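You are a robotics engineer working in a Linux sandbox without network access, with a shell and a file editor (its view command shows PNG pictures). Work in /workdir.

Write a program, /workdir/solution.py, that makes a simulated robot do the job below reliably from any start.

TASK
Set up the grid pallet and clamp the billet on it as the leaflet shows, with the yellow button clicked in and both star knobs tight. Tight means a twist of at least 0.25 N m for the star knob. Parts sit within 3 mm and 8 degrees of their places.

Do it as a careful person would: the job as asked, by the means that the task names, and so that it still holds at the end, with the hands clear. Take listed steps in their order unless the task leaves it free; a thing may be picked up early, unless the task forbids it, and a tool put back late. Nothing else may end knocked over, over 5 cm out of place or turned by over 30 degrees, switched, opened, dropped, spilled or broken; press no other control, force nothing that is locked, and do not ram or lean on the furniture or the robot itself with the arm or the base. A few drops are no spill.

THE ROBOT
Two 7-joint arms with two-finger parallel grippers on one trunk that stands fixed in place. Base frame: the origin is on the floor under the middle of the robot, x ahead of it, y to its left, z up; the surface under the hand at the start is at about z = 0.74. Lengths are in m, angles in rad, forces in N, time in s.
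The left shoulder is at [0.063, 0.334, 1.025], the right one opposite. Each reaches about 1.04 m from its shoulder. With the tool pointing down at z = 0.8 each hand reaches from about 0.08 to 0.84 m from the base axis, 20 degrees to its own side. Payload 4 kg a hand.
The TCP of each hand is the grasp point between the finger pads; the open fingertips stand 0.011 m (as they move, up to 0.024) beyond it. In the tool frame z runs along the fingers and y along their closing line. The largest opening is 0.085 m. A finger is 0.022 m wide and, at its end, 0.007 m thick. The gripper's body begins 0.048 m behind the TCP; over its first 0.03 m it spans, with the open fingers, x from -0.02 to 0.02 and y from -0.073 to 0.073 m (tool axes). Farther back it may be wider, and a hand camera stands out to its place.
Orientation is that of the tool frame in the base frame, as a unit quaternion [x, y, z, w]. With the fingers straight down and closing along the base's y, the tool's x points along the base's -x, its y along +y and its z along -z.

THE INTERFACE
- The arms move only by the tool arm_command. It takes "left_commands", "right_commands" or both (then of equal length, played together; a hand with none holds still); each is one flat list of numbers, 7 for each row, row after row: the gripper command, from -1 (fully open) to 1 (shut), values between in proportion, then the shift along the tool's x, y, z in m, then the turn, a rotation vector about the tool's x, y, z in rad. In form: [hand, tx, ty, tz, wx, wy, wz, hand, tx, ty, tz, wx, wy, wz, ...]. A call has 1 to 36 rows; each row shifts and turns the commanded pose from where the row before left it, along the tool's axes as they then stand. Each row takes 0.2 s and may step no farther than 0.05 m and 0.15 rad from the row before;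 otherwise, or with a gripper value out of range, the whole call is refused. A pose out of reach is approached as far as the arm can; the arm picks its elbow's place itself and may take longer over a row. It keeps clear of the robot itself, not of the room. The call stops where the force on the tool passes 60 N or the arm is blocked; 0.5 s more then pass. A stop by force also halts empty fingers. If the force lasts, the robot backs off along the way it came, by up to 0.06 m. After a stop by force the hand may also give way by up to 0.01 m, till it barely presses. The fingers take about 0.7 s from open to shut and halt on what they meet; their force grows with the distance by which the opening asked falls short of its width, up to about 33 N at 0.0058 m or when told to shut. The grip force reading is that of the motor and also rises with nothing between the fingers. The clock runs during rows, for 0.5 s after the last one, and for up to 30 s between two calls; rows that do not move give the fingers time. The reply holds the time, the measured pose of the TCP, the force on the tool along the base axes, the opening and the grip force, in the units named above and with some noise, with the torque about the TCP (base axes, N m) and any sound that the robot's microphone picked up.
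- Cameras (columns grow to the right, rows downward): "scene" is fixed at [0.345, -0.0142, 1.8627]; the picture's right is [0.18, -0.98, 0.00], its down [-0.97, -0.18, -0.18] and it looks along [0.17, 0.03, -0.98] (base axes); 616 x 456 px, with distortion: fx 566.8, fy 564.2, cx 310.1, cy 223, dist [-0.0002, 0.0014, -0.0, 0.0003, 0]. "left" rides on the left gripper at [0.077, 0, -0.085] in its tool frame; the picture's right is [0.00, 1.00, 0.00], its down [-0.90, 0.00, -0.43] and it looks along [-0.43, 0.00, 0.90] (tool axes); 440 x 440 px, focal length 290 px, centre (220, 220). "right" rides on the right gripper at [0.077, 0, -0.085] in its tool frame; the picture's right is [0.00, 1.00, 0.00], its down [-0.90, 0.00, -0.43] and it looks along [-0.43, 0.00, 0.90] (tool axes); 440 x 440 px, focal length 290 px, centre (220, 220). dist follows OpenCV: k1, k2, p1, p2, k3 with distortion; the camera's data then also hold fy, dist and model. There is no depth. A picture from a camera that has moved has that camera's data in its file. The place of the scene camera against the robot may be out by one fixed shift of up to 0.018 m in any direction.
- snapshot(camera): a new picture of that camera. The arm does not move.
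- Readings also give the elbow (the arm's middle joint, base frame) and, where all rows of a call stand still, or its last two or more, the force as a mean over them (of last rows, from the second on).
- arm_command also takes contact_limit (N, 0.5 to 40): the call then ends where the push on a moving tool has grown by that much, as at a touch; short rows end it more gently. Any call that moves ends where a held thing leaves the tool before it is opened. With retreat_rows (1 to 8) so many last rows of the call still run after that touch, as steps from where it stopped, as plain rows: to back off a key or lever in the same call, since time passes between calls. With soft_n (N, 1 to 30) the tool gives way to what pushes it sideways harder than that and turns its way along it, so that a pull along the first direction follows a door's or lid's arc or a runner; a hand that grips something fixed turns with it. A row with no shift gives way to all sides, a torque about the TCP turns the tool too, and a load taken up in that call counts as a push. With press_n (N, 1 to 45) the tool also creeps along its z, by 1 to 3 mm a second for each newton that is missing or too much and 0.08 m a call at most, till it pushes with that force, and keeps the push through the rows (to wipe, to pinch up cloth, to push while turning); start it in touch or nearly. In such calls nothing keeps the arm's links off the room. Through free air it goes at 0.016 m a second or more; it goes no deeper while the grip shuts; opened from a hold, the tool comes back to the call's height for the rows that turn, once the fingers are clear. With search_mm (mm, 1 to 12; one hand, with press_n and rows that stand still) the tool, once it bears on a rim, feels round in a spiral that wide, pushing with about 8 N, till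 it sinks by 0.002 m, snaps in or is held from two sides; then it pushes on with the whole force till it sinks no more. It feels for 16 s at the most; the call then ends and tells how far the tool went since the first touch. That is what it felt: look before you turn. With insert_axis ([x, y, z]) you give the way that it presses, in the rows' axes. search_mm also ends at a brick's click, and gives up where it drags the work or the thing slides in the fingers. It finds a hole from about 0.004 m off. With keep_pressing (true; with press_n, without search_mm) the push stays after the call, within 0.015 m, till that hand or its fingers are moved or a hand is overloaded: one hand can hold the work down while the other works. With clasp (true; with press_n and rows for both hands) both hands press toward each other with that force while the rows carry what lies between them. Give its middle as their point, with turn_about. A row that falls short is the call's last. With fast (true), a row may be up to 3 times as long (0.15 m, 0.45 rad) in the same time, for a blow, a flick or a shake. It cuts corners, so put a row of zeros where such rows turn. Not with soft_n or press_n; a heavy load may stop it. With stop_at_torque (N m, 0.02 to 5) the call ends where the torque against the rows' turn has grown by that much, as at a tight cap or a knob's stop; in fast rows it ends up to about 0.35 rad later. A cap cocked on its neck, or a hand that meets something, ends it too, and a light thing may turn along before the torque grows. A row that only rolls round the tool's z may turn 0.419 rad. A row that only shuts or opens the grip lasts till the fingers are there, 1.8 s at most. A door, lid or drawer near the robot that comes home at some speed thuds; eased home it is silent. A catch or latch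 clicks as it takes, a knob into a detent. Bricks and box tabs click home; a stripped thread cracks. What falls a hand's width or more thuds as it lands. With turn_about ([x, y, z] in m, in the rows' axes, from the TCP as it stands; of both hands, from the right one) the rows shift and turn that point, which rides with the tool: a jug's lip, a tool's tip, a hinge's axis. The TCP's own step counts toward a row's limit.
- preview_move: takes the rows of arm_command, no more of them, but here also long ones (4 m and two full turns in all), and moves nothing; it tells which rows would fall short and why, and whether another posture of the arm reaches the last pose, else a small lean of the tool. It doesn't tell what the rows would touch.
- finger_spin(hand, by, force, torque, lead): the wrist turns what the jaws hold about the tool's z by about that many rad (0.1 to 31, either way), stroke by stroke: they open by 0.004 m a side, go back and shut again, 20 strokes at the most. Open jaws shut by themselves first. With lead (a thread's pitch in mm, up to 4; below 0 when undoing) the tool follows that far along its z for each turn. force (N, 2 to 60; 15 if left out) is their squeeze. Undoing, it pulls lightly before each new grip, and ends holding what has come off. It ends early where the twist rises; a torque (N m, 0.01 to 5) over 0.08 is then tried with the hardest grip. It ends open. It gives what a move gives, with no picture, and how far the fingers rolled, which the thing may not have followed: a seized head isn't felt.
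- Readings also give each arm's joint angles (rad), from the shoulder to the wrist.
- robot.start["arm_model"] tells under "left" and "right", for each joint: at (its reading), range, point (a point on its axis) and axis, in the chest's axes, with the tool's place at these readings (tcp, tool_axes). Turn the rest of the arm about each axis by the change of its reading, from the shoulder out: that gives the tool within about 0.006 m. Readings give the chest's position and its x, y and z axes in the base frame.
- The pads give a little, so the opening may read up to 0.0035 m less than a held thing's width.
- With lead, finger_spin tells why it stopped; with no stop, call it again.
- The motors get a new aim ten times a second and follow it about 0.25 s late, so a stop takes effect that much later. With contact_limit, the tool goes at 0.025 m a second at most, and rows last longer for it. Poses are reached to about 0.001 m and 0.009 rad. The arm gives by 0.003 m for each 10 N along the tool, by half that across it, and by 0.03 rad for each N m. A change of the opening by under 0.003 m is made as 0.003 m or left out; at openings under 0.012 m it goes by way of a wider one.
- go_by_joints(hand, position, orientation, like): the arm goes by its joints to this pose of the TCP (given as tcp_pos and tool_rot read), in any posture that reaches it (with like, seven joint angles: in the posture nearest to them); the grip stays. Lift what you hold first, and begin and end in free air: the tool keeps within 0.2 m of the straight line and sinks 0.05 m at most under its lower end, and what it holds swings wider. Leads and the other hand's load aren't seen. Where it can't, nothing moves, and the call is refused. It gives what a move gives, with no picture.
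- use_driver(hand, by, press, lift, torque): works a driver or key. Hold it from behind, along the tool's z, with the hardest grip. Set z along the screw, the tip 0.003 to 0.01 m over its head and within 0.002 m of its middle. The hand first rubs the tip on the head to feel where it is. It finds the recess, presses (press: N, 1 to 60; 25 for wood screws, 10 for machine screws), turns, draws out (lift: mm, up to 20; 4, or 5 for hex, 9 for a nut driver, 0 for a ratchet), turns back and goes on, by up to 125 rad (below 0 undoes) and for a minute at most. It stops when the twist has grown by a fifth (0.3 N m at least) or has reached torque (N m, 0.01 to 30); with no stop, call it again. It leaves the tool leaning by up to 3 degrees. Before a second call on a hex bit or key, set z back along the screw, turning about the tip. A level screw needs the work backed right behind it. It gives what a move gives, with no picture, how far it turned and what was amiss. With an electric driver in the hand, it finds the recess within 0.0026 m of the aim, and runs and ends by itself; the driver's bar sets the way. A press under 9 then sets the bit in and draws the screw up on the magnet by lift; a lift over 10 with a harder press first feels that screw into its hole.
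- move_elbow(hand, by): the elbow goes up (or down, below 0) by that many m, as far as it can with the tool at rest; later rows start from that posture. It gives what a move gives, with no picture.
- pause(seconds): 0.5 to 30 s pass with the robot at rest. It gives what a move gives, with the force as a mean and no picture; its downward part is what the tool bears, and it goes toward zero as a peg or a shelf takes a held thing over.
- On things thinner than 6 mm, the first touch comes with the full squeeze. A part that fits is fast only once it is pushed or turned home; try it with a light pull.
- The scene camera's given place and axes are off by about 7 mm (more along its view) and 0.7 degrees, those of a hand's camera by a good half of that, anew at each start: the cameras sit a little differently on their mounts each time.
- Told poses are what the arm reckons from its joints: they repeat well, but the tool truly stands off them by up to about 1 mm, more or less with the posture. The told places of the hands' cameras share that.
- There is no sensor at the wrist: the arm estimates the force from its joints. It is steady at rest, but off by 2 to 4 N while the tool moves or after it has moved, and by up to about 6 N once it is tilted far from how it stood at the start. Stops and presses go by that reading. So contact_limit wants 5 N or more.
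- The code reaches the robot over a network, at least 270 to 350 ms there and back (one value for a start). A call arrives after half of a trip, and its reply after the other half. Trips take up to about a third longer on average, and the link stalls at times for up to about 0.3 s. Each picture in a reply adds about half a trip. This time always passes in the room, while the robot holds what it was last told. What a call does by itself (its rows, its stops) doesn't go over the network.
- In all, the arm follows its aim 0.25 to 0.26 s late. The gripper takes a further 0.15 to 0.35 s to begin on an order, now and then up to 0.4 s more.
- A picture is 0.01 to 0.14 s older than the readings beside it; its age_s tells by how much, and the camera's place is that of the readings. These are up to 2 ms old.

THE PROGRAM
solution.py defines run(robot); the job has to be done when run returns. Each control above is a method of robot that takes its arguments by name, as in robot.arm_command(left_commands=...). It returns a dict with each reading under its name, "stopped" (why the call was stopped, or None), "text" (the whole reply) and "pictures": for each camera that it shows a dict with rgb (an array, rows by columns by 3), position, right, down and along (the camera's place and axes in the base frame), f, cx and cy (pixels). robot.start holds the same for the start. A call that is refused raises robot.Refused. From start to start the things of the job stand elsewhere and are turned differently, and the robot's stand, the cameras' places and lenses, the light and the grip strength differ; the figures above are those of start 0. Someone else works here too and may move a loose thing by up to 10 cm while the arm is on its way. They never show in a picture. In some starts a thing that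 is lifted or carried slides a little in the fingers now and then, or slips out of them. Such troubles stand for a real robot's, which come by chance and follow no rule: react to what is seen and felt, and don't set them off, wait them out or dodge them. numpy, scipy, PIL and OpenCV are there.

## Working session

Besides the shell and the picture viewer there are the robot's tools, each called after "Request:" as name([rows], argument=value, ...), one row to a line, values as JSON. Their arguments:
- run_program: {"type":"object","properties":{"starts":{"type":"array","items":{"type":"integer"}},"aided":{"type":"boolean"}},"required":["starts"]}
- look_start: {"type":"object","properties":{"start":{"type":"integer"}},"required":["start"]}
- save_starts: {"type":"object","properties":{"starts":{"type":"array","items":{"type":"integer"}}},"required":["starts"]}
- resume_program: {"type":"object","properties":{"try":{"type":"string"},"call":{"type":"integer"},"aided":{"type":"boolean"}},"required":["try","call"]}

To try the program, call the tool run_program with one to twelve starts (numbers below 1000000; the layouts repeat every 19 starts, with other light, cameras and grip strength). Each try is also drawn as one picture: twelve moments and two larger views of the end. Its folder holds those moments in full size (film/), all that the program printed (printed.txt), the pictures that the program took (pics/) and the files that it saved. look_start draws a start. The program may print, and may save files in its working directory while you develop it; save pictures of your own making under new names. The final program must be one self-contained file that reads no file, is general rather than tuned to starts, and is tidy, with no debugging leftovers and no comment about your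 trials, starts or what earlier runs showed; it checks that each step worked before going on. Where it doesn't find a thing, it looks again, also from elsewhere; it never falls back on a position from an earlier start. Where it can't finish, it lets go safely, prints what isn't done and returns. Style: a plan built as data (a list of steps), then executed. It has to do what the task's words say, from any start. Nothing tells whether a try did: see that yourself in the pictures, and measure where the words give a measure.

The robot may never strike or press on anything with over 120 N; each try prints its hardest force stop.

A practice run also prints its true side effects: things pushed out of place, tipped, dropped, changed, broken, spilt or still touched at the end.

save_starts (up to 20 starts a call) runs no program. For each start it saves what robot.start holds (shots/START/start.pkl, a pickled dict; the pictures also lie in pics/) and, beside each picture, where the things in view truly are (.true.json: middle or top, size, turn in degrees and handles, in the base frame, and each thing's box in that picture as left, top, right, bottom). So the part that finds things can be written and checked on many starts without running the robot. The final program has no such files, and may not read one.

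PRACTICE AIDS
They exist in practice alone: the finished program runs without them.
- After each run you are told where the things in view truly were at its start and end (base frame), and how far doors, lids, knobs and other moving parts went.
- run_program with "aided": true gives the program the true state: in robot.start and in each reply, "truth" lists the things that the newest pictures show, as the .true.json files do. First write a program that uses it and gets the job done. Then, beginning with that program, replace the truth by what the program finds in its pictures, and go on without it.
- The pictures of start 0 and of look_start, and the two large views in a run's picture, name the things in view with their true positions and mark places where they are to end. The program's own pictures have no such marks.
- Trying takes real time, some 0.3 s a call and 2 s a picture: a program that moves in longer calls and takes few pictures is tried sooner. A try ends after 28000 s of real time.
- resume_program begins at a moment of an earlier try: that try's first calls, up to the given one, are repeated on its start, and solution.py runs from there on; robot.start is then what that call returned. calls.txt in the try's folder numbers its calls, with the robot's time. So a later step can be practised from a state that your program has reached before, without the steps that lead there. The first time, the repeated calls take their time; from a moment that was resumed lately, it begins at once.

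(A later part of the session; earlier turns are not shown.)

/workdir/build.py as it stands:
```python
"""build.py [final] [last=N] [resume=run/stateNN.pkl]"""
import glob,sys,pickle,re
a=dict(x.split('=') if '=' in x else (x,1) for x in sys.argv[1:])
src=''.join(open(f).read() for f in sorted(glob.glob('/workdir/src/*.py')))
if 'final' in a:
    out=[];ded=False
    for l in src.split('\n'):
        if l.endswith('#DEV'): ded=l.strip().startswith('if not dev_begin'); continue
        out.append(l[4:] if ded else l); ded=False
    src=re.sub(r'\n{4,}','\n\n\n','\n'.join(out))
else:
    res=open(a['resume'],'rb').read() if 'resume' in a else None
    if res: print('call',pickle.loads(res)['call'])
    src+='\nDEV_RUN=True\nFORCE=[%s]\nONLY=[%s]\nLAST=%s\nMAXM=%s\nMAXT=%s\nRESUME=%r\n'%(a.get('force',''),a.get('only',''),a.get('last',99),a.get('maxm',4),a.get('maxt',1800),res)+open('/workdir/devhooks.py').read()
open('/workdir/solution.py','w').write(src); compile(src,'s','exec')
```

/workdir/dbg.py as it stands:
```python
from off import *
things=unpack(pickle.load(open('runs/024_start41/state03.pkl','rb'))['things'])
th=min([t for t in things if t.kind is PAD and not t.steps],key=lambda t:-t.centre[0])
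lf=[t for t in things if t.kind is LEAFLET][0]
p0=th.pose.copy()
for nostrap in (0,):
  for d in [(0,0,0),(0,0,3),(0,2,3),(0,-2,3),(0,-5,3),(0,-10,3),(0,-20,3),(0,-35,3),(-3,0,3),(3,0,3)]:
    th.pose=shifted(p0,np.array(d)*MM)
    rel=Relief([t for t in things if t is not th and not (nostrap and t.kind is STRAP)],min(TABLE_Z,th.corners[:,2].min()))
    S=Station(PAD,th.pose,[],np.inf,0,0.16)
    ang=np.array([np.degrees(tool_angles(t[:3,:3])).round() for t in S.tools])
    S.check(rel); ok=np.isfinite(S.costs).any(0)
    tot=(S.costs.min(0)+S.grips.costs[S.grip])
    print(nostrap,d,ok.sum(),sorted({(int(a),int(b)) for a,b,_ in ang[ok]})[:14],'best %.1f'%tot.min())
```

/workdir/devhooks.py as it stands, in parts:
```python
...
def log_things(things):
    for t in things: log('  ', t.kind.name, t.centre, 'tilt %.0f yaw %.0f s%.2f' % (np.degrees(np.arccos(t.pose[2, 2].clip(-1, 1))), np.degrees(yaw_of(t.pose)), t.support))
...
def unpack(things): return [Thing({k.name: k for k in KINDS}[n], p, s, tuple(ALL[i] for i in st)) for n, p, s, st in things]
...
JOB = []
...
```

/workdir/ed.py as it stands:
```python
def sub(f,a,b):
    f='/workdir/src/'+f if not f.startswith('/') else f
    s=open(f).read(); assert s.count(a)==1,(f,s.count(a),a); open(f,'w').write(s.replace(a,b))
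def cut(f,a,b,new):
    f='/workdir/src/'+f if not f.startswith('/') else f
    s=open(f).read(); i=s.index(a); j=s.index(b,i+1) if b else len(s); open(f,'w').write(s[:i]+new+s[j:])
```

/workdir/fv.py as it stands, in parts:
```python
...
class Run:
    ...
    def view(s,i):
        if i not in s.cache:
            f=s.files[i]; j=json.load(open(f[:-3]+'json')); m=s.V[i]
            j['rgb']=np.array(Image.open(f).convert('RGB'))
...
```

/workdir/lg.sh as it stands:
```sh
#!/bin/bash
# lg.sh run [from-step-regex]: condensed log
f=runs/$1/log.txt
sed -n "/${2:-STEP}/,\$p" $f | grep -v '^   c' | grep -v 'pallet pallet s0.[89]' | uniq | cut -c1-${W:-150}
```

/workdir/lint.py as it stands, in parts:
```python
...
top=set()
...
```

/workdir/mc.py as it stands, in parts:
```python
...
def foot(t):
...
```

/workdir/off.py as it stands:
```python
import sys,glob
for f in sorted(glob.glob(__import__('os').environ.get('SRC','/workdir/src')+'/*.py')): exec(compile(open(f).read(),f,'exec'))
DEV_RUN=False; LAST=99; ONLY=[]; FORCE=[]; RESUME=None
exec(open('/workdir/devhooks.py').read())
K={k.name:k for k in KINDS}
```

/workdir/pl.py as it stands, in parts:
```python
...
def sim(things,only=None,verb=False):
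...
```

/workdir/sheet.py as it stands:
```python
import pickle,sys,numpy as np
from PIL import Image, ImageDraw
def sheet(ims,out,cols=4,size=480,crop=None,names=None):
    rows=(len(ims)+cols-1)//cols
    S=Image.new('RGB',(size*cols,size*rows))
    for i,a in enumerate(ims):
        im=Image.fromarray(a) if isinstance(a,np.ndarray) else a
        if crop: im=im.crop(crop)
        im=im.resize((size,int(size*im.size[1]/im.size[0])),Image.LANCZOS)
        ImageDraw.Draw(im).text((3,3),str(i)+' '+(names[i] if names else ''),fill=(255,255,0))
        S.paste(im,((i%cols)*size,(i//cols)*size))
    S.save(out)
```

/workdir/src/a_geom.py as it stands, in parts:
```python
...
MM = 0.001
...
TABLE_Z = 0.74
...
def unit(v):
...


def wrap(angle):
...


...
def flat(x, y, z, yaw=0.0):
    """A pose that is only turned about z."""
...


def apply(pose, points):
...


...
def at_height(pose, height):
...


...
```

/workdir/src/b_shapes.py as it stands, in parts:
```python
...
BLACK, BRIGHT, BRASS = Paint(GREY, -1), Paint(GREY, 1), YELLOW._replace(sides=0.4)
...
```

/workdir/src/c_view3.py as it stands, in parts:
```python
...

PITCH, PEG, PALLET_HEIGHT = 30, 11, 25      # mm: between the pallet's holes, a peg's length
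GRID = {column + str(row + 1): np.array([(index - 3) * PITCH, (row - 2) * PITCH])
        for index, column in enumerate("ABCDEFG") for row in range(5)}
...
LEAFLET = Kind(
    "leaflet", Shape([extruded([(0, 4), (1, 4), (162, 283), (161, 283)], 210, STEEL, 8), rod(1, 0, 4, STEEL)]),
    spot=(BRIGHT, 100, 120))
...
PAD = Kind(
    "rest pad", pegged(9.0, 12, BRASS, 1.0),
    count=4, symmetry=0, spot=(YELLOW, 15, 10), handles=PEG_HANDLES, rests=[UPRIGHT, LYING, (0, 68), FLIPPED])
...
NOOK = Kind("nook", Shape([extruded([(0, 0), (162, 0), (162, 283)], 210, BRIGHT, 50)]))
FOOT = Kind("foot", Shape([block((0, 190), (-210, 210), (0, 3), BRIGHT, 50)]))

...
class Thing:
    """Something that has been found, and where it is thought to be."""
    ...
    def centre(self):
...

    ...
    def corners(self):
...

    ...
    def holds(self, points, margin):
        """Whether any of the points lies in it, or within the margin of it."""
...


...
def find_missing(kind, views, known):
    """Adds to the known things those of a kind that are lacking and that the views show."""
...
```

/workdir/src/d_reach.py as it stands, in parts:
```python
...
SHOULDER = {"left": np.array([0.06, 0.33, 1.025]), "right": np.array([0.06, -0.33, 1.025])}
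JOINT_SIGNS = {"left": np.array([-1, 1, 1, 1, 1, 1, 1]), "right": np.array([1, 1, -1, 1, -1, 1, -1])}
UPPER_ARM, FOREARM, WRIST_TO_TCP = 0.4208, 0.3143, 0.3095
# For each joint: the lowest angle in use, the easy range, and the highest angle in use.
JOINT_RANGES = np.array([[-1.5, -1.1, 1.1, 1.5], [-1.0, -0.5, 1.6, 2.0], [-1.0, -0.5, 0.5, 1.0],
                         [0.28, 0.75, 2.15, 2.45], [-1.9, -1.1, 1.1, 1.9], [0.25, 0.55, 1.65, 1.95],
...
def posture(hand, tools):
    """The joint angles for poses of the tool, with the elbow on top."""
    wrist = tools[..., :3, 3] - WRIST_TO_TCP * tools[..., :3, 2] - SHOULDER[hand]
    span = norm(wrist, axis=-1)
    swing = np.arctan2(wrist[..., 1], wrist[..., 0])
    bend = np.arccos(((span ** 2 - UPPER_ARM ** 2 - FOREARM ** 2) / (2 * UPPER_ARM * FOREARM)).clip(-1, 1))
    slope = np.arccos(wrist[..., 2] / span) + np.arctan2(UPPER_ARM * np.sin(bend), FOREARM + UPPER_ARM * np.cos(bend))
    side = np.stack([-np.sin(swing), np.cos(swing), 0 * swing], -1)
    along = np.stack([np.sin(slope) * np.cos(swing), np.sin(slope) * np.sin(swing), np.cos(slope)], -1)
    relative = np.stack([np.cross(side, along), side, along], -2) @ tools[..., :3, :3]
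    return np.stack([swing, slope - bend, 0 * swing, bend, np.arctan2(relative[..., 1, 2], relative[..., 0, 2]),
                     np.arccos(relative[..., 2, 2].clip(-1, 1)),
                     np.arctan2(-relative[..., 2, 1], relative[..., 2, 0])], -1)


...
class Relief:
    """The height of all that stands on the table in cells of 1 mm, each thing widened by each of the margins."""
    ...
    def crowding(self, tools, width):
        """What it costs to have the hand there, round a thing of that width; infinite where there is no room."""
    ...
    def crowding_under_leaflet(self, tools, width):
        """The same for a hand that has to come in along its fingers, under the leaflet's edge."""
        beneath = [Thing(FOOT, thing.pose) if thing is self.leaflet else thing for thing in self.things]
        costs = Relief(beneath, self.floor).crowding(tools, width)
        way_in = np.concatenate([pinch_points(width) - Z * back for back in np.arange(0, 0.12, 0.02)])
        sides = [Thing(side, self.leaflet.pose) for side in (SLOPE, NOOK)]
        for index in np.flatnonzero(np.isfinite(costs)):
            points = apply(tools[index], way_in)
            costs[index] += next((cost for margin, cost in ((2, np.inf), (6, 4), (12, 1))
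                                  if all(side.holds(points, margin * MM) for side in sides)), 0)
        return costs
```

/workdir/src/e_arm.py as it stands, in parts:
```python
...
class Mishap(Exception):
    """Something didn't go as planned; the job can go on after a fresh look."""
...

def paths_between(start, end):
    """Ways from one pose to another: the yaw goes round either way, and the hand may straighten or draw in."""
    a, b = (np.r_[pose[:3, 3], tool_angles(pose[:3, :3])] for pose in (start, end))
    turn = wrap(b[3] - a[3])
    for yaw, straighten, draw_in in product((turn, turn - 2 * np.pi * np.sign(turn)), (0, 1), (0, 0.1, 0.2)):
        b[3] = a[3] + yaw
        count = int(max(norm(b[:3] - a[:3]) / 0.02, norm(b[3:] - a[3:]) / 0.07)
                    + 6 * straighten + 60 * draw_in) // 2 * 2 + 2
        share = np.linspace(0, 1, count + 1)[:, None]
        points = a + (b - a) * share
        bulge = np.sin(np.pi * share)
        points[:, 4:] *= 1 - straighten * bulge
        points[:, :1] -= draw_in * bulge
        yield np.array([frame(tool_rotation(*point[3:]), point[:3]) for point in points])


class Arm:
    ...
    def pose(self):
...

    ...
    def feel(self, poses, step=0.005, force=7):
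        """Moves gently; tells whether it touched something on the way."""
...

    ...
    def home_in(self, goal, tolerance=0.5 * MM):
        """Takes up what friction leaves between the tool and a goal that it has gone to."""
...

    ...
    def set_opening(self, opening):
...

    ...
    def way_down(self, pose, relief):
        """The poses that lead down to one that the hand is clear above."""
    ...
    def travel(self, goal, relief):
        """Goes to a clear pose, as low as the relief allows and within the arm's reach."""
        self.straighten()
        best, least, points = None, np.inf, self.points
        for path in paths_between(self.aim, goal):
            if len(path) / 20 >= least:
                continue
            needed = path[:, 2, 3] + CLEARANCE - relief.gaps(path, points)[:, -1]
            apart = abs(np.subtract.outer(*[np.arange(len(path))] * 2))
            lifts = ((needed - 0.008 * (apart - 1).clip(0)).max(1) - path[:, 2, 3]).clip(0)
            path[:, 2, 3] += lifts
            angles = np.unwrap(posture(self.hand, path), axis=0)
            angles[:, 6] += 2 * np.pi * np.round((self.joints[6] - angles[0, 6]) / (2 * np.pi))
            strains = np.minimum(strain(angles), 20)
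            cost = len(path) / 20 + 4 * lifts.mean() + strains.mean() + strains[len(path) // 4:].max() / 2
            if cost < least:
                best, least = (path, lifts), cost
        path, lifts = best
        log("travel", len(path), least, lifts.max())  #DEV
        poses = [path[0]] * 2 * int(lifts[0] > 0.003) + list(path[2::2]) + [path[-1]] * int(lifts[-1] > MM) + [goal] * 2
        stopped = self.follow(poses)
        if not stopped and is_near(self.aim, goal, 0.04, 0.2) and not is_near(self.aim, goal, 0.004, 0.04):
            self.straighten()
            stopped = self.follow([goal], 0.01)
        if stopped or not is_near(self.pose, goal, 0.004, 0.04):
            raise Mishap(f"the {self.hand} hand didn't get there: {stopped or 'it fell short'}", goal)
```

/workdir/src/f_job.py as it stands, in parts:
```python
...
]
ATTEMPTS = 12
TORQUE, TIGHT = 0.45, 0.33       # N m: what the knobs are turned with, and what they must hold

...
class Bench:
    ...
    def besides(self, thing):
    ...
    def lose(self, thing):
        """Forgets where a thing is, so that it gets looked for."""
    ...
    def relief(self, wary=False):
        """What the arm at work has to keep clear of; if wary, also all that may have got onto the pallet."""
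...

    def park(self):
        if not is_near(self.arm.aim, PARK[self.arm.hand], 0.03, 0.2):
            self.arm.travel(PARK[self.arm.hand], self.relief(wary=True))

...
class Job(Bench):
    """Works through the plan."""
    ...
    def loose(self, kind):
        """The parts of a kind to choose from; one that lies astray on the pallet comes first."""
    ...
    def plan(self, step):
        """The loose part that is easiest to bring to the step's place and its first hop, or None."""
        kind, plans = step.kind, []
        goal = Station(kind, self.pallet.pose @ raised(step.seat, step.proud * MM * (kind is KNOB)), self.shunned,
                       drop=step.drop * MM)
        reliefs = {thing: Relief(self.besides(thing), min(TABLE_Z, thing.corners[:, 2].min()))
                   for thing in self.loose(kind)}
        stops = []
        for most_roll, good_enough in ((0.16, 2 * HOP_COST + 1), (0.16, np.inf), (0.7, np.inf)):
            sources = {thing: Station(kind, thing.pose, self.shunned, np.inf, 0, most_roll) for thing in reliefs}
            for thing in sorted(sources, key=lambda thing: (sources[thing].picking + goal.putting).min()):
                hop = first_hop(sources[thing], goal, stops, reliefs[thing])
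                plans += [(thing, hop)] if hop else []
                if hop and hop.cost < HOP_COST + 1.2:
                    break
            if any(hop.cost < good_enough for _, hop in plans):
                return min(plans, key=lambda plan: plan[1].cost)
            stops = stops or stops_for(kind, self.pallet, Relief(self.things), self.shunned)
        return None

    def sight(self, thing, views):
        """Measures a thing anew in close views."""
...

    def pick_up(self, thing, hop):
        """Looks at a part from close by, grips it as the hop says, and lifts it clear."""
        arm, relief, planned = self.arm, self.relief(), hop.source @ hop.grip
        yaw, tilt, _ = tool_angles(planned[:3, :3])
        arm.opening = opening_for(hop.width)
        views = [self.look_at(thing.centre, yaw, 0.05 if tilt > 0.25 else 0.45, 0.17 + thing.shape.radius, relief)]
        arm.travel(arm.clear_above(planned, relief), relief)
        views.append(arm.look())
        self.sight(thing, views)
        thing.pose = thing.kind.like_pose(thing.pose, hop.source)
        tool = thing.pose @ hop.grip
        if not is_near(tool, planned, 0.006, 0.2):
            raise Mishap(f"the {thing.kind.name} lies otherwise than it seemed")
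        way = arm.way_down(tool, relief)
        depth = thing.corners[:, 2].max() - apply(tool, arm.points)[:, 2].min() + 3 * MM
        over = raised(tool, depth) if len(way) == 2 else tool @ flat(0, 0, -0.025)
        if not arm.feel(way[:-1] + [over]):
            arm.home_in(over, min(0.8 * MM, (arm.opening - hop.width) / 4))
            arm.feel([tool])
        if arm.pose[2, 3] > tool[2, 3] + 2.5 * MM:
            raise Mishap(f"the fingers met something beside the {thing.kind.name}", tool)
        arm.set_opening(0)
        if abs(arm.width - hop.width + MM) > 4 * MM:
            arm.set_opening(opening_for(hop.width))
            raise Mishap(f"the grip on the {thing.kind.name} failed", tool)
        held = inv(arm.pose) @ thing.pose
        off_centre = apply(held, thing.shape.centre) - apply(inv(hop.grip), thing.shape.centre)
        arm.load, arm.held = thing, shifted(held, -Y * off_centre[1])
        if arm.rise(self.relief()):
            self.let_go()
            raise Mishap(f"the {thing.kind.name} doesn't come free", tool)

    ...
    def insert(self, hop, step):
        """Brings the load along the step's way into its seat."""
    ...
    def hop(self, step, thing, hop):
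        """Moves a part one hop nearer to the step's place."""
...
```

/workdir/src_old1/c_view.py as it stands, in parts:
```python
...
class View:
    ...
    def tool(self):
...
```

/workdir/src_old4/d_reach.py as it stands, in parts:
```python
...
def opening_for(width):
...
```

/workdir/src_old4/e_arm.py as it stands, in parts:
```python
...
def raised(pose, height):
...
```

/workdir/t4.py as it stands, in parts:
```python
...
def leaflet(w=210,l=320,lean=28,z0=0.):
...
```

```bash
cd /workdir; grep -h "out of reach" runs/02[1-4]_*/log.txt | sed -E 's/ F \[[^]]*\]//; s/approached as far as the arm can//' | cut -c1-330; echo; grep -B12 -A3 "fell short" runs/024_start34/log.txt | cut -c1-230
```

```text
   c155 t370 r n8  err [ 1.8 -1.1  5. ] [ 77 101   4] w26.4 q [ 1.5  1.3 -0.4  0.7 -0.3  1.5  2. ] right hand out of reach, : row 6 (row 6: the arm would meet the other arm; short by 0.004 m and 0.122 rad)
   c156 t371 r n1  err [ 1.4 -1.2  4.3] [73 94  4] w26.4 q [ 1.5  1.3 -0.4  0.7 -0.3  1.5  2. ] right hand out of reach, : row 1 (row 1: the arm would meet the other arm; short by 0.005 m and 0.122 rad)
   c371 t804 r n19  err [ 52.3 -18.4 -66.4] [ -88  -91 1085] w85.1 q [ 0.3  1.4  0.6  0.  -0.6  1.8 -2.5] right hand out of reach, : row 2 (row 2: joint 4 at its end (1 is at the shoulder); short by 0.02 m and 0.0 rad)
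   c394 t863 l n8  err [-0.1  0.4  3.3] [ 10  28 -54] w85.2 q [-1.4  1.2  0.   0.6  0.5  1.2 -1.4] left hand out of reach, : row 6 (row 6: the arm would meet the other arm; short by 0.004 m and 0.07 rad)
   c395 t864 l n1  err [-0.1  0.4  3.1] [ 11  28 -56] w85.2 q [-1.4  1.2 -0.   0.6  0.5  1.2 -1.3] left hand out of reach, : row 1 (row 1: the arm would meet the other arm; short by 0.003 m and 0.07 rad)
   c400 t877 l n20  err [-144.8   21.9   38.9] [-219  704  893] w85.2 q [-1.3  1.1 -0.2  0.6  0.   1.3  1. ] left hand out of reach, : row 6 (row 6: the arm would meet the other arm; short by 0.017 m and 0.07 rad)
   c264 t564 l n33  err [-160.   -21.3    4.2] [-355  794 1419] w19.5 q [-1.1  1.4 -0.7  0.1  0.7  1.6  0.8] left hand out of reach, : row 16 (row 16: joint 4 at its end (1 is at the shoulder); short by 0.001 m and 0.052 rad)

   c255 t542 r n10  err [ 0.3 -0.1  0.3] [-2  0  3] F [0. 2. 1.] w85.3 q [-1.   0.3  0.5  1.6 -0.1  1.2 -0. ] 
   c travel 49 2.580 0.000
   c256 t549 l n26  err [ 0.2 -0.5  2.3] [-3 -2  3] F [-0.  0.  1.] w26.5 q [-1.   1.3 -0.2  0.5  0.7  0.9 -0.9] 
   c travel 5 0.414 0.001
   c258 t551 l n4  err [ 0.2 -0.3  1.5] [ 0 -1 -1] F [-2.  0.  3.] w26.5 q [-1.1  1.3  0.1  0.7  0.8  0.5 -1.2] 
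 fit#66 sight button s0.66 d [-1.8 -1.7 -1.5] r [-0.1 -0.3  0.1]
   c260 t554 l n5 {'contact_limit': 7} err [-0.3 -0.2 -0.5] [ 1  3 -6] F [-2. -1.  2.] w26.5 q [-1.1  1.3  0.1  0.7  0.8  0.5 -1.2] 
   c261 t555 l n4 {'contact_limit': 7} err [ 0.4  0.2 -0.2] [ 1  3 -6] F [-2. -1.  1.] w26.5 q [-1.1  1.3  0.1  0.7  0.8  0.5 -1.3] 
   c262 t557 l n1  err [0.1 0.2 0.2] [-6  2  5] F [-2. -1.  1.] w19.5 q [-1.1  1.3  0.1  0.7  0.8  0.5 -1.3] 
   c263 t559 l n6 {'contact_limit': 12} err [0.2 0.2 0.2] [-8  2  4] F [-2. -2.  2.] w19.5 q [-1.1  1.3  0.1  0.7  0.8  0.5 -1.2] 
   c travel 63 21.189 0.008
   c264 t564 l n33  err [-160.   -21.3    4.2] [-355  794 1419] F [ 0. -2.  2.] w19.5 q [-1.1  1.4 -0.7  0.1  0.7  1.6  0.8] left hand out of reach, approached as far as the arm can: row 16 (row 16: joint 4 at its end (1 is at the
MISHAP the left hand didn't get there: it fell short
   c265 t565 l n1 {'contact_limit': 12} err [0.1 0.  0.5] [-1  2  0] F [ 1. -2.  2.] w19.5 q [-1.1  1.4 -0.7  0.1  0.7  1.6  0.8] 
   c elbow [-1.096  1.414 -0.738  0.073  0.667  1.599  0.824]
   c travel 39 3.076 0.001
```

```bash
cd /workdir; for r in 024_start24 024_start25 024_start39; do echo == $r; grep -v '^   c' runs/$r/log.txt | grep -B2 -A3 -E "MISHAP.*(where it was|otherwise)" | cut -c1-170; done
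```

```text
== 024_start24
HOP c61 rest pad E3 right last cost 4.1 from [0.357 0.163 0.752] [ 9. -0. -0.] to [ 0.458 -0.048  0.764] [-85.   0.   0.] w19
 fit#7 sight rest pad s0.33 d [1.1 1.7 0.1] r [ 0.  -0.   0.7]
MISHAP the rest pad isn't where it was
search rest pad [0.357 0.163 0.752] lacking 0 [22, 23, 24]
   rest pad [0.259 0.202 0.751] tilt 180 yaw -179 s0.77
HOP c75 rest pad E3 left last cost 4.1 from [0.604 0.047 0.752] [41.  0.  0.] to [ 0.458 -0.048  0.764] [-85.   0.   0.] w19
== 024_start25
HOP c120 rest pad E2 left stop cost 10.5 from [0.628 0.192 0.749] [ 90. -40.   0.] to [ 0.612 -0.128  0.751] [-80.  50.   0.] w19
 fit#23 sight rest pad s0.42 d [ 1.6 20.1 -0.5] r [-0.  -0.   2.6]
MISHAP the rest pad isn't where it was
search rest pad [0.628 0.192 0.749] lacking 0 [35, 36, 37]
   rest pad [0.628 0.215 0.752] tilt 180 yaw 179 s0.70
HOP c134 rest pad E2 right stop cost 20.7 from [0.628 0.215 0.752] [99. 50.  0.] to [ 0.612 -0.129  0.749] [-90. -40.   0.] w19
--
HOP c151 rest pad E2 left stop cost 11.4 from [ 0.612 -0.128  0.749] [ 90. -40.   0.] to [ 0.58  -0.24   0.751] [10. 50.  0.] w19
 fit#26 sight rest pad s0.68 d [-3.7 -7.6 -0.3] r [-0.   0.  -2.8]
MISHAP the rest pad lies otherwise than it seemed
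HOP c158 rest pad E2 right stop cost 10.6 from [ 0.608 -0.136  0.749] [ 87. -40.  -0.] to [ 0.612 -0.08   0.751] [80. 50.  0.] w19
 fit#27 sight rest pad s0.60 d [ 0.   1.5 -0.5] r [-0.1  0.   1. ]
 fit#28 held rest pad s0.67 d [-0.9 -0.  -0.2] r [-0.   0.8 -0. ]
--
HOP c370 billet the pads left last cost 3.1 from [ 0.304 -0.046  0.751] [-133.    0.    0.] to [ 0.478 -0.084  0.777] [-96.   0.  -0.] w58
 fit#95 sight billet s0.39 d [-0.6  0.3 -0.8] r [-0.1 -0.   0.1]
MISHAP the billet isn't where it was
search billet [ 0.304 -0.046  0.751] lacking 0 [96, 97, 98]
   billet [0.33  0.038 0.752] tilt 0 yaw 47 s0.93
HOP c385 billet the pads right last cost 3.1 from [0.33  0.038 0.752] [47.  0. -0.] to [ 0.478 -0.084  0.777] [84. -0.  0.] w58
== 024_start39
HOP c243 heel post G3 left last cost 6.4 from [ 0.644 -0.08   0.749] [30. 40.  0.] to [ 0.502 -0.159  0.765] [-140.  -50.    0.] w18
 fit#61 sight heel post s0.80 d [ 5.4 -9.8 -0.3] r [-0.   0.   0.2]
MISHAP the heel post lies otherwise than it seemed
HOP c251 heel post G3 left last cost 6.4 from [ 0.649 -0.09   0.749] [-150.  -30.   -0.] to [ 0.502 -0.159  0.765] [40. 60. -0.] w18
 fit#62 sight heel post s0.84 d [0.6 1.8 1.2] r [ 0.1 -0.1  0.2]
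MISHAP the heel post slipped out of the fingers
--
HOP c436 washer B3 right last cost 5.7 from [0.363 0.203 0.744] [-40.   0.   0.] to [ 0.502 -0.008  0.815] [10. -0.  0.] w22
 fit#134 sight washer s0.92 d [-8.1  2.1 -0.3] r [ 0.  -0.   1.9]
MISHAP the washer lies otherwise than it seemed
HOP c443 washer B3 right last cost 5.7 from [0.355 0.205 0.743] [30.  0.  0.] to [ 0.502 -0.008  0.815] [10. -0.  0.] w22
 fit#135 sight washer s0.91 d [0.3 0.2 0.6] r [-0.   0.1 -0.3]
 fit#136 held washer s0.65 d [-0.6  0.2 -0.3] r [ 0.  -0.6 -0. ]
```

```bash
cd /workdir; export OMP_NUM_THREADS=1 OPENBLAS_NUM_THREADS=1; cat > /tmp/e.py <<'E'
import sys; sys.path.insert(0,'/workdir')
from ed import *
D='d_reach.py'
sub(D,'''JOINT_SIGNS = {"left": np.array([-1, 1, 1, 1, 1, 1, 1]), "right": np.array([1, 1, -1, 1, -1, 1, -1])}
''','''JOINT_SIGNS = {"left": np.ones(7), "right": np.array([1, 1, -1, 1, -1, 1, -1])}
''')
sub(D,'[[-1.5, -1.1, 1.1, 1.5], [-1.0','[[-1.5, -1.1, 1.0, 1.32], [-1.0')
sub(D,'''    """The joint angles for poses of the tool, with the elbow on top."""''','''    """The joint angles for poses of the tool, with the elbow on top; the first counts toward the other arm."""''')
sub(D,'''    return np.stack([swing, slope - bend, 0 * swing, bend, np.arctan2(relative[..., 1, 2], relative[..., 0, 2]),
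                     np.arccos(relative[..., 2, 2].clip(-1, 1)),
''','''    return np.stack([-np.sign(SHOULDER[hand][1]) * swing, slope - bend, 0 * swing, bend,
                     np.arctan2(relative[..., 1, 2], relative[..., 0, 2]),
                     np.arccos(relative[..., 2, 2].clip(-1, 1)),
''')
A='e_arm.py'
sub(A,'def paths_between(start, end):','def paths_between(start, end, shoulder):')
sub(A,'''    turn = wrap(b[3] - a[3])
''','''    turn, inward = wrap(b[3] - a[3]), unit(shoulder[:2] - (a + b)[:2] / 2)
''')
sub(A,'points[:, :1] -= draw_in * bulge','points[:, :2] += draw_in * bulge * inward')
sub(A,'paths_between(self.aim, goal):','paths_between(self.aim, goal, SHOULDER[self.hand]):')
J='f_job.py'
cut(J,'        way = arm.way_down(tool, relief)\n        depth =','        arm.set_opening(0)\n        if abs(arm.width','''        self.reach_round(thing, tool, (arm.opening - hop.width) / 2)
''')
sub(J,'''    def pick_up(self, thing, hop):
''','''    def reach_round(self, thing, tool, play):
        """Brings the open fingers down round a part; where they have little play, they feel to either side."""
        arm = self.arm
        way = arm.way_down(tool, self.relief())
        depth = thing.corners[:, 2].max() - apply(tool, arm.points)[:, 2].min() + 3 * MM
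        over = raised(tool, depth) if len(way) == 2 else tool @ flat(0, 0, -0.025)
        for aside in (0, 1.1, -1.1, 2.2, -2.2) if play < 2 * MM else (0,):
            shift = flat(0, aside * MM, 0)
            if not arm.feel(way[:-1] * (aside == 0) + [over @ shift]):
                arm.home_in(over @ shift, min(0.8 * MM, play / 2))
                arm.feel([tool @ shift])
            if arm.pose[2, 3] < tool[2, 3] + 2.5 * MM:
                return
            if arm.pose[2, 3] > over[2, 3] + 3 * MM:
                break
        raise Mishap(f"the fingers met something beside the {thing.kind.name}", tool)

    def pick_up(self, thing, hop):
''')
sub(J,'''            arm.set_opening(opening_for(hop.width))
            raise Mishap(f"the grip on''','''            arm.set_opening(opening_for(hop.width))
            self.lose(thing)
            raise Mishap(f"the grip on''')
sub(J,'ATTEMPTS = 12','ATTEMPTS = 16                   # for each step; each hop counts as one')
sub(J,'TORQUE, TIGHT = 0.45, 0.33       #','TORQUE, TIGHT = 0.45, 0.33      #')
E
python3 /tmp/e.py; python3 build.py final; python3 lint.py; cat mc.py; timeout 550 python3 pl.py runs/024_start41/state00.pkl runs/024_start24/state00.pkl runs/024_start34/state00.pkl
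```

```text
unused top {'run'}
unused member Paint sides
unused member Job click
unused member Job tighten
unused member Job inspect
stored only set()
from pl import *
def foot(t):
    c=t.corners[:,:2]
    return cv2.convexHull((c*1000).astype(np.float32))
def gap_ok(t,things,gap):
    a=foot(t)
    for o in things:
        b=foot(o)
        if cv2.intersectConvexConvex(a,b)[0]>0: return False
        if min(-cv2.pointPolygonTest(b,tuple(map(float,p[0])),True) for p in a)<gap or min(-cv2.pointPolygonTest(a,tuple(map(float,p[0])),True) for p in b)<gap: return False
    return True
def layout(seed):
    r=np.random.default_rng(seed)
    p=np.array([r.uniform(.46,.68),r.uniform(-.22,.03)])
    yaw=r.uniform(-np.pi,np.pi) if r.random()<.6 else np.radians(r.normal(-92,6))
    th=[Thing(PALLET,flat(*p,0.765,yaw))]
    def put(kind,f,gap):
        for _ in range(2000):
            t=Thing(kind,f())
            if gap_ok(t,th,gap): th.append(t); return
        raise SystemExit('no room')
    put(LEAFLET,lambda:flat(p[0]+r.uniform(.16,.24),p[1]+r.uniform(-.07,.07),.74,r.normal(0,.1)),20)
    for s in (-1,1): put(BIG_RACK,lambda:flat(p[0]+r.uniform(0,.07),p[1]+s*r.uniform(.23,.32),.74,np.pi/2),10)
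    put(SMALL_RACK,lambda:flat(p[0]+r.uniform(-.16,-.1),p[1]-r.uniform(.25,.36),.74,np.pi/2+r.normal(0,.3)),10)
    W={JAW:[.6,.15,.15,.05,0],BILLET:[1,0],KNOB:[.8,.1,.1],PIN:[.6,.2,.2],PAD:[.6,.1,.15,.15],BUTTON:[.2,.6,.1,.1],STRAP:[.7,.1,.1,.1],POST:[.6,.25,.15],WASHER:[.9,.1]}
    for k,w in W.items():
        for i in range(k.count):
            rest=k.rests[r.choice(len(w),p=np.array(w)/sum(w))]
            def f():
                x,y=p+[r.uniform(-.26,.2),r.uniform(-.42,.46)]
                return resting(k.shape,rot(Z*r.uniform(0,7))@rot(np.radians([*rest,0])),max(x,.24),max(y,-.58),.74)
            put(k,f,12)
    return th
if __name__=='__main__':
    for seed in range(int(sys.argv[1]),int(sys.argv[2])):
        th=layout(seed); T=time.time()
        o=sim(th)
        print(seed,'pal',th[0].centre[:2].round(2),round(np.degrees(yaw_of(th[0].pose))),'%.0fs'%(time.time()-T),*[x for x in o if 'FAIL' in x or x.count('/')>2],flush=True)
NO WAY 6s
runs/024_start41/state00.pkl padC3:5r0/0(3s) padE3:5l-10/-10(2s) padC2:5l-10/-10(1s) padE2:FAIL(6s)
runs/024_start24/state00.pkl postG3:11l10/10l40/-50(3s) buttonG5:13r0/-0l60/-30d(10s)
runs/024_start34/state00.pkl padC2:5l10/10(1s) padE2:5r10/10(1s) buttonG5:15r0/-0r60/-30d(7s) jawC1:8r2/46l-14/20(2s)
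```

```bash
cd /workdir; export OMP_NUM_THREADS=1 OPENBLAS_NUM_THREADS=1; cat > dbg2.py <<'E'
from fv import *
from pl import sim
R=Run('024_start41')
things=unpack(pickle.load(open('runs/024_start41/state00.pkl','rb'))['things'])
th=min([t for t in things if t.kind is PAD and not t.steps],key=lambda t:-t.centre[0])
things.remove(th)
vs=[R.view(i) for i in range(15)]
find_missing(PAD,vs,things); log_things(things[-1:])
print(sim(things,only=[PAD],verb=True))
E
python3 dbg2.py & (timeout 500 python3 mc.py 0 7); wait
```

```text
   rest pad [0.761 0.147 0.752] tilt 180 yaw -180 s0.54
HOP c0 rest pad C3 right last cost 4.9 from [0.251 0.307 0.751] [-179.    0.   -0.] to [ 0.525 -0.081  0.764] [151.   0.  -0.] w19
HOP c0 rest pad E3 left last cost 4.8 from [0.346 0.325 0.751] [  1. -10.   0.] to [ 0.472 -0.052  0.764] [-29. -10.   0.] w19
HOP c0 rest pad C2 left last cost 4.9 from [0.336 0.372 0.751] [ 10. -10.  -0.] to [ 0.539 -0.054  0.764] [-89. -10.   0.] w19
NO WAY 6s
['padC3:5r0/0(3s)', 'padE3:5l-10/-10(2s)', 'padC2:5l-10/-10(1s)', 'padE2:FAIL(6s)']
0 pal [ 0.6  -0.15] -174 71s padC2:20r50/-40dr-40/50r-0/-0(17s) padE2:20r50/-40dr-40/50r-0/-0(11s)
1 pal [0.57 0.02] 162 43s padE2:20r50/-40dr-40/50l-0/-0(12s)
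2 pal [ 0.52 -0.14] -107 45s
3 pal [ 0.48 -0.16] -95 57s padE2:21l50/-40dr50/-40r-0/-0(14s)
4 pal [ 0.67 -0.09] -88 52s
5 pal [ 0.64 -0.02] -77 81s padC2:16l0/-0l-40/50r-0/-0(19s) padE2:20r50/-40dl-40/50r-0/-0(12s)
6 pal [ 0.58 -0.14] -45 55s padE2:15l10/10l-40/50r-0/-0(11s) jawC1:13r0/0r50/-40r-24/10(7s)
```

```bash
cd /workdir; export OMP_NUM_THREADS=1 OPENBLAS_NUM_THREADS=1; cat > dbg2.py <<'E'
from fv import *
from pl import sim
R=Run('024_start41')
things=unpack(pickle.load(open('runs/024_start41/state03.pkl','rb'))['things'])
th=min([t for t in things if t.kind is PAD and not t.steps],key=lambda t:-t.centre[0])
job=Job.__new__(Job); job.things=things; job.shunned=[]; job.lost=[]; JOB.append(job)
log_fit=lambda *a:None
import off; off.log_fit=log_fit
off.DEBUG=1
job.sight(th,[R.view(i) for i in (30,31,32)]); print(th.centre*1000)
print(sim(things,only=[PAD],verb=True))
E
python3 dbg2.py & (sed -i 's/for d in \[.*\]:/for d in [(0,0,1),(0,0,2),(0,0,4),(0,0,5)]:/' dbg.py; python3 dbg.py); wait
```

```text
rest pad [0.761 0.147 0.752] 0.74 3 [0.761 0.148 0.745] -1.0 0.62 31
rest pad [0.761 0.147 0.752] 0.743 3 [0.761 0.148 0.748] -1.0 0.65 37
[760.684 148.014 754.213]
HOP c0 rest pad E2 left stop cost 21.7 from [0.761 0.148 0.754] [-88.  60.   0.] to [0.596 0.064 0.749] [-120.  -30.    0.] w19
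HOP c0 rest pad E2 left stop cost 10.5 from [0.596 0.064 0.749] [ 60. -40.   0.] to [ 0.436 -0.192  0.751] [-120.   50.    0.] w19
HOP c0 rest pad E2 left last cost 4.1 from [ 0.436 -0.192  0.752] [-120.   -0.    0.] to [ 0.488 -0.024  0.765] [51.  0.  0.] w19
['padE2:22l60/-30dl-40/50l-0/0(13s)']
0 (0, 0, 1) 0 [] best inf
0 (0, 0, 2) 1 [(-90, 60)] best 5.0
0 (0, 0, 4) 5 [(-90, 60), (90, -50)] best 3.7
0 (0, 0, 5) 7 [(-90, 60), (90, -50)] best 3.7
```

```bash
cd /workdir; export OMP_NUM_THREADS=1 OPENBLAS_NUM_THREADS=1; cat > /tmp/e.py <<'E'
import sys; sys.path.insert(0,'/workdir')
from ed import *
J='f_job.py'
sub(J,'''        reliefs = {thing: Relief(self.besides(thing), min(TABLE_Z, thing.corners[:, 2].min()))
                   for thing in self.loose(kind)}
''','''        reliefs = {thing: self.relief_around(thing) for thing in self.loose(kind)}
''')
sub(J,'''    def park(self):
''','''    def relief_around(self, thing):
        """What is in the way of picking a thing up; the table counts as no higher than that thing allows."""
        feet = [Thing(FOOT, other.pose) for other in self.things if other.kind is LEAFLET]
        on_foot = any(foot.holds(np.r_[thing.centre[:2], foot.centre[2]], 0) for foot in feet)
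        return Relief(self.besides(thing), min(TABLE_Z, thing.corners[:, 2].min() - on_foot * FOOT_HEIGHT * MM))

    def park(self):
''')
sub('c_view3.py','(-210, 210), (0, 3), BRIGHT','(-210, 210), (0, FOOT_HEIGHT), BRIGHT')
sub('c_view3.py','''PITCH, PEG, PALLET_HEIGHT = 30, 11, 25      # mm: between the pallet's holes, a peg's length
''','''PITCH, PEG = 30, 11         # mm: from hole to hole of the pallet, and a peg's length
PALLET_HEIGHT, FOOT_HEIGHT = 25, 3
''')
sub('d_reach.py','''        beneath = [Thing(FOOT, thing.pose) if thing is self.leaflet else thing for thing in self.things]
        costs = Relief(beneath, self.floor).crowding(tools, width)
''','''        foot = Thing(FOOT, at_height(self.leaflet.pose, self.floor))
        beneath = Relief([foot if thing is self.leaflet else thing for thing in self.things], self.floor)
        costs = beneath.crowding(tools, width)
''')
E
python3 /tmp/e.py; timeout 550 python3 pl.py runs/024_start41/state00.pkl runs/021_start3/state00.pkl; python3 build.py maxm=7 maxt=5400
```

```text
runs/024_start41/state00.pkl padC3:5r0/0(3s) padE3:5l-10/-10(2s) padC2:5l-10/-10(1s) padE2:20l60/-30dl-40/50l-0/0(13s) buttonG5:10l50/-40l-0/-0(5s) jawC1:7r-48/30(3s) clampF3:6l-10/-10(0s)
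NO WAY 2s
runs/021_start3/state00.pkl padC3:5r-0/0(2s) padE3:5l-10/-10(1s) padC2:5l-10/-10(1s) padE2:FAIL(2s)
```

```bash
cd /workdir; export OMP_NUM_THREADS=1 OPENBLAS_NUM_THREADS=1; cat > dbg2.py <<'E'
from off import *
for n in ('021_start3/state00','021_start3/state03b','021_start3/state03c','024_start41/state00'):
    things=unpack(pickle.load(open('runs/%s.pkl'%n,'rb'))['things'])
    lf=[t for t in things if t.kind is LEAFLET][0]
    print(n,lf.pose[:3,3]*1000,[(apply(inv(lf.pose),t.centre)*1000).round(1) for t in things if t.kind is PAD and not t.steps and t.centre[0]>0.7])
E
python3 dbg2.py; W=170 ./lg.sh 021_start3 'STEP 3' | head -20
```

```text
021_start3/state00 [671.335 -48.458 740.388] []
021_start3/state03b [671.335 -48.458 740.388] [array([ 75.5, 202.7,  15.1])]
021_start3/state03c [671.335 -48.458 740.388] []
024_start41/state00 [671.654 -47.949 740.017] [array([ 75.1, 200.6,  11.6])]
STEP 3 mount the rest pad on E2 call 107 real 370
search rest pad None lacking 0 [33, 34, 35, 36, 37, 38, 39, 40, 41, 42, 43, 44]
   rest pad [0.76  0.146 0.752] tilt 180 yaw 180 s0.52
NO WAY 5s
 fit#21 sight rest pad s0.59 d [1.1 2.2 3.4] r [-0.1 -0.1  2.4]
HOP c144 rest pad E2 left stop cost 21.2 from [0.761 0.149 0.755] [-88.  60.   0.] to [ 0.435 -0.192  0.749] [180. -30.   0.] w19
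 fit#22 sight rest pad s0.64 d [ 0.3 -0.1 -0.2] r [-0.2  0.  -1.4]
 fit#23 held rest pad s0.62 d [ 0.5 -0.   0.2] r [ 0.  -0.5  0. ]
HOP c158 rest pad E2 right stop cost 10.1 from [ 0.436 -0.192  0.749] [  0. -40.   0.] to [0.596 0.064 0.751] [-40.  50.   0.] w19
 fit#24 sight rest pad s0.44 d [ 0.9  4.7 -0.5] r [  -0.1   -0.  -177.9]
MISHAP the rest pad lies otherwise than it seemed
HOP c166 rest pad E2 left stop cost 12.2 from [ 0.437 -0.187  0.749] [-178.  -30.    3.] to [0.596 0.064 0.751] [-100.   60.    0.] w19
 fit#25 sight rest pad s0.64 d [-8.1  1.3 -0. ] r [ -7.1 179.7  -5. ]
MISHAP the rest pad lies otherwise than it seemed
HOP c174 rest pad E2 right stop cost 12.6 from [ 0.429 -0.186  0.749] [  2. -30.  -3.] to [0.452 0.336 0.751] [-0. 60.  0.] w19
 fit#26 sight rest pad s0.61 d [-1.9 -1.7  0.2] r [133.4   4.5  -0.6]
 fit#27 held rest pad s0.64 d [-0.3  0.  -0. ] r [0.  0.2 0. ]
HOP c189 rest pad E2 left last cost 4.1 from [0.452 0.336 0.752] [20. -0.  0.] to [ 0.488 -0.024  0.764] [51.  0.  0.] w19
 fit#28 sight rest pad s0.65 d [0.3 1.4 0.2] r [  -0.3   -0.2 -179.4]
 fit#29 held rest pad s0.67 d [0.5 0.  0.2] r [ 0.  -0.6 -0. ]
```

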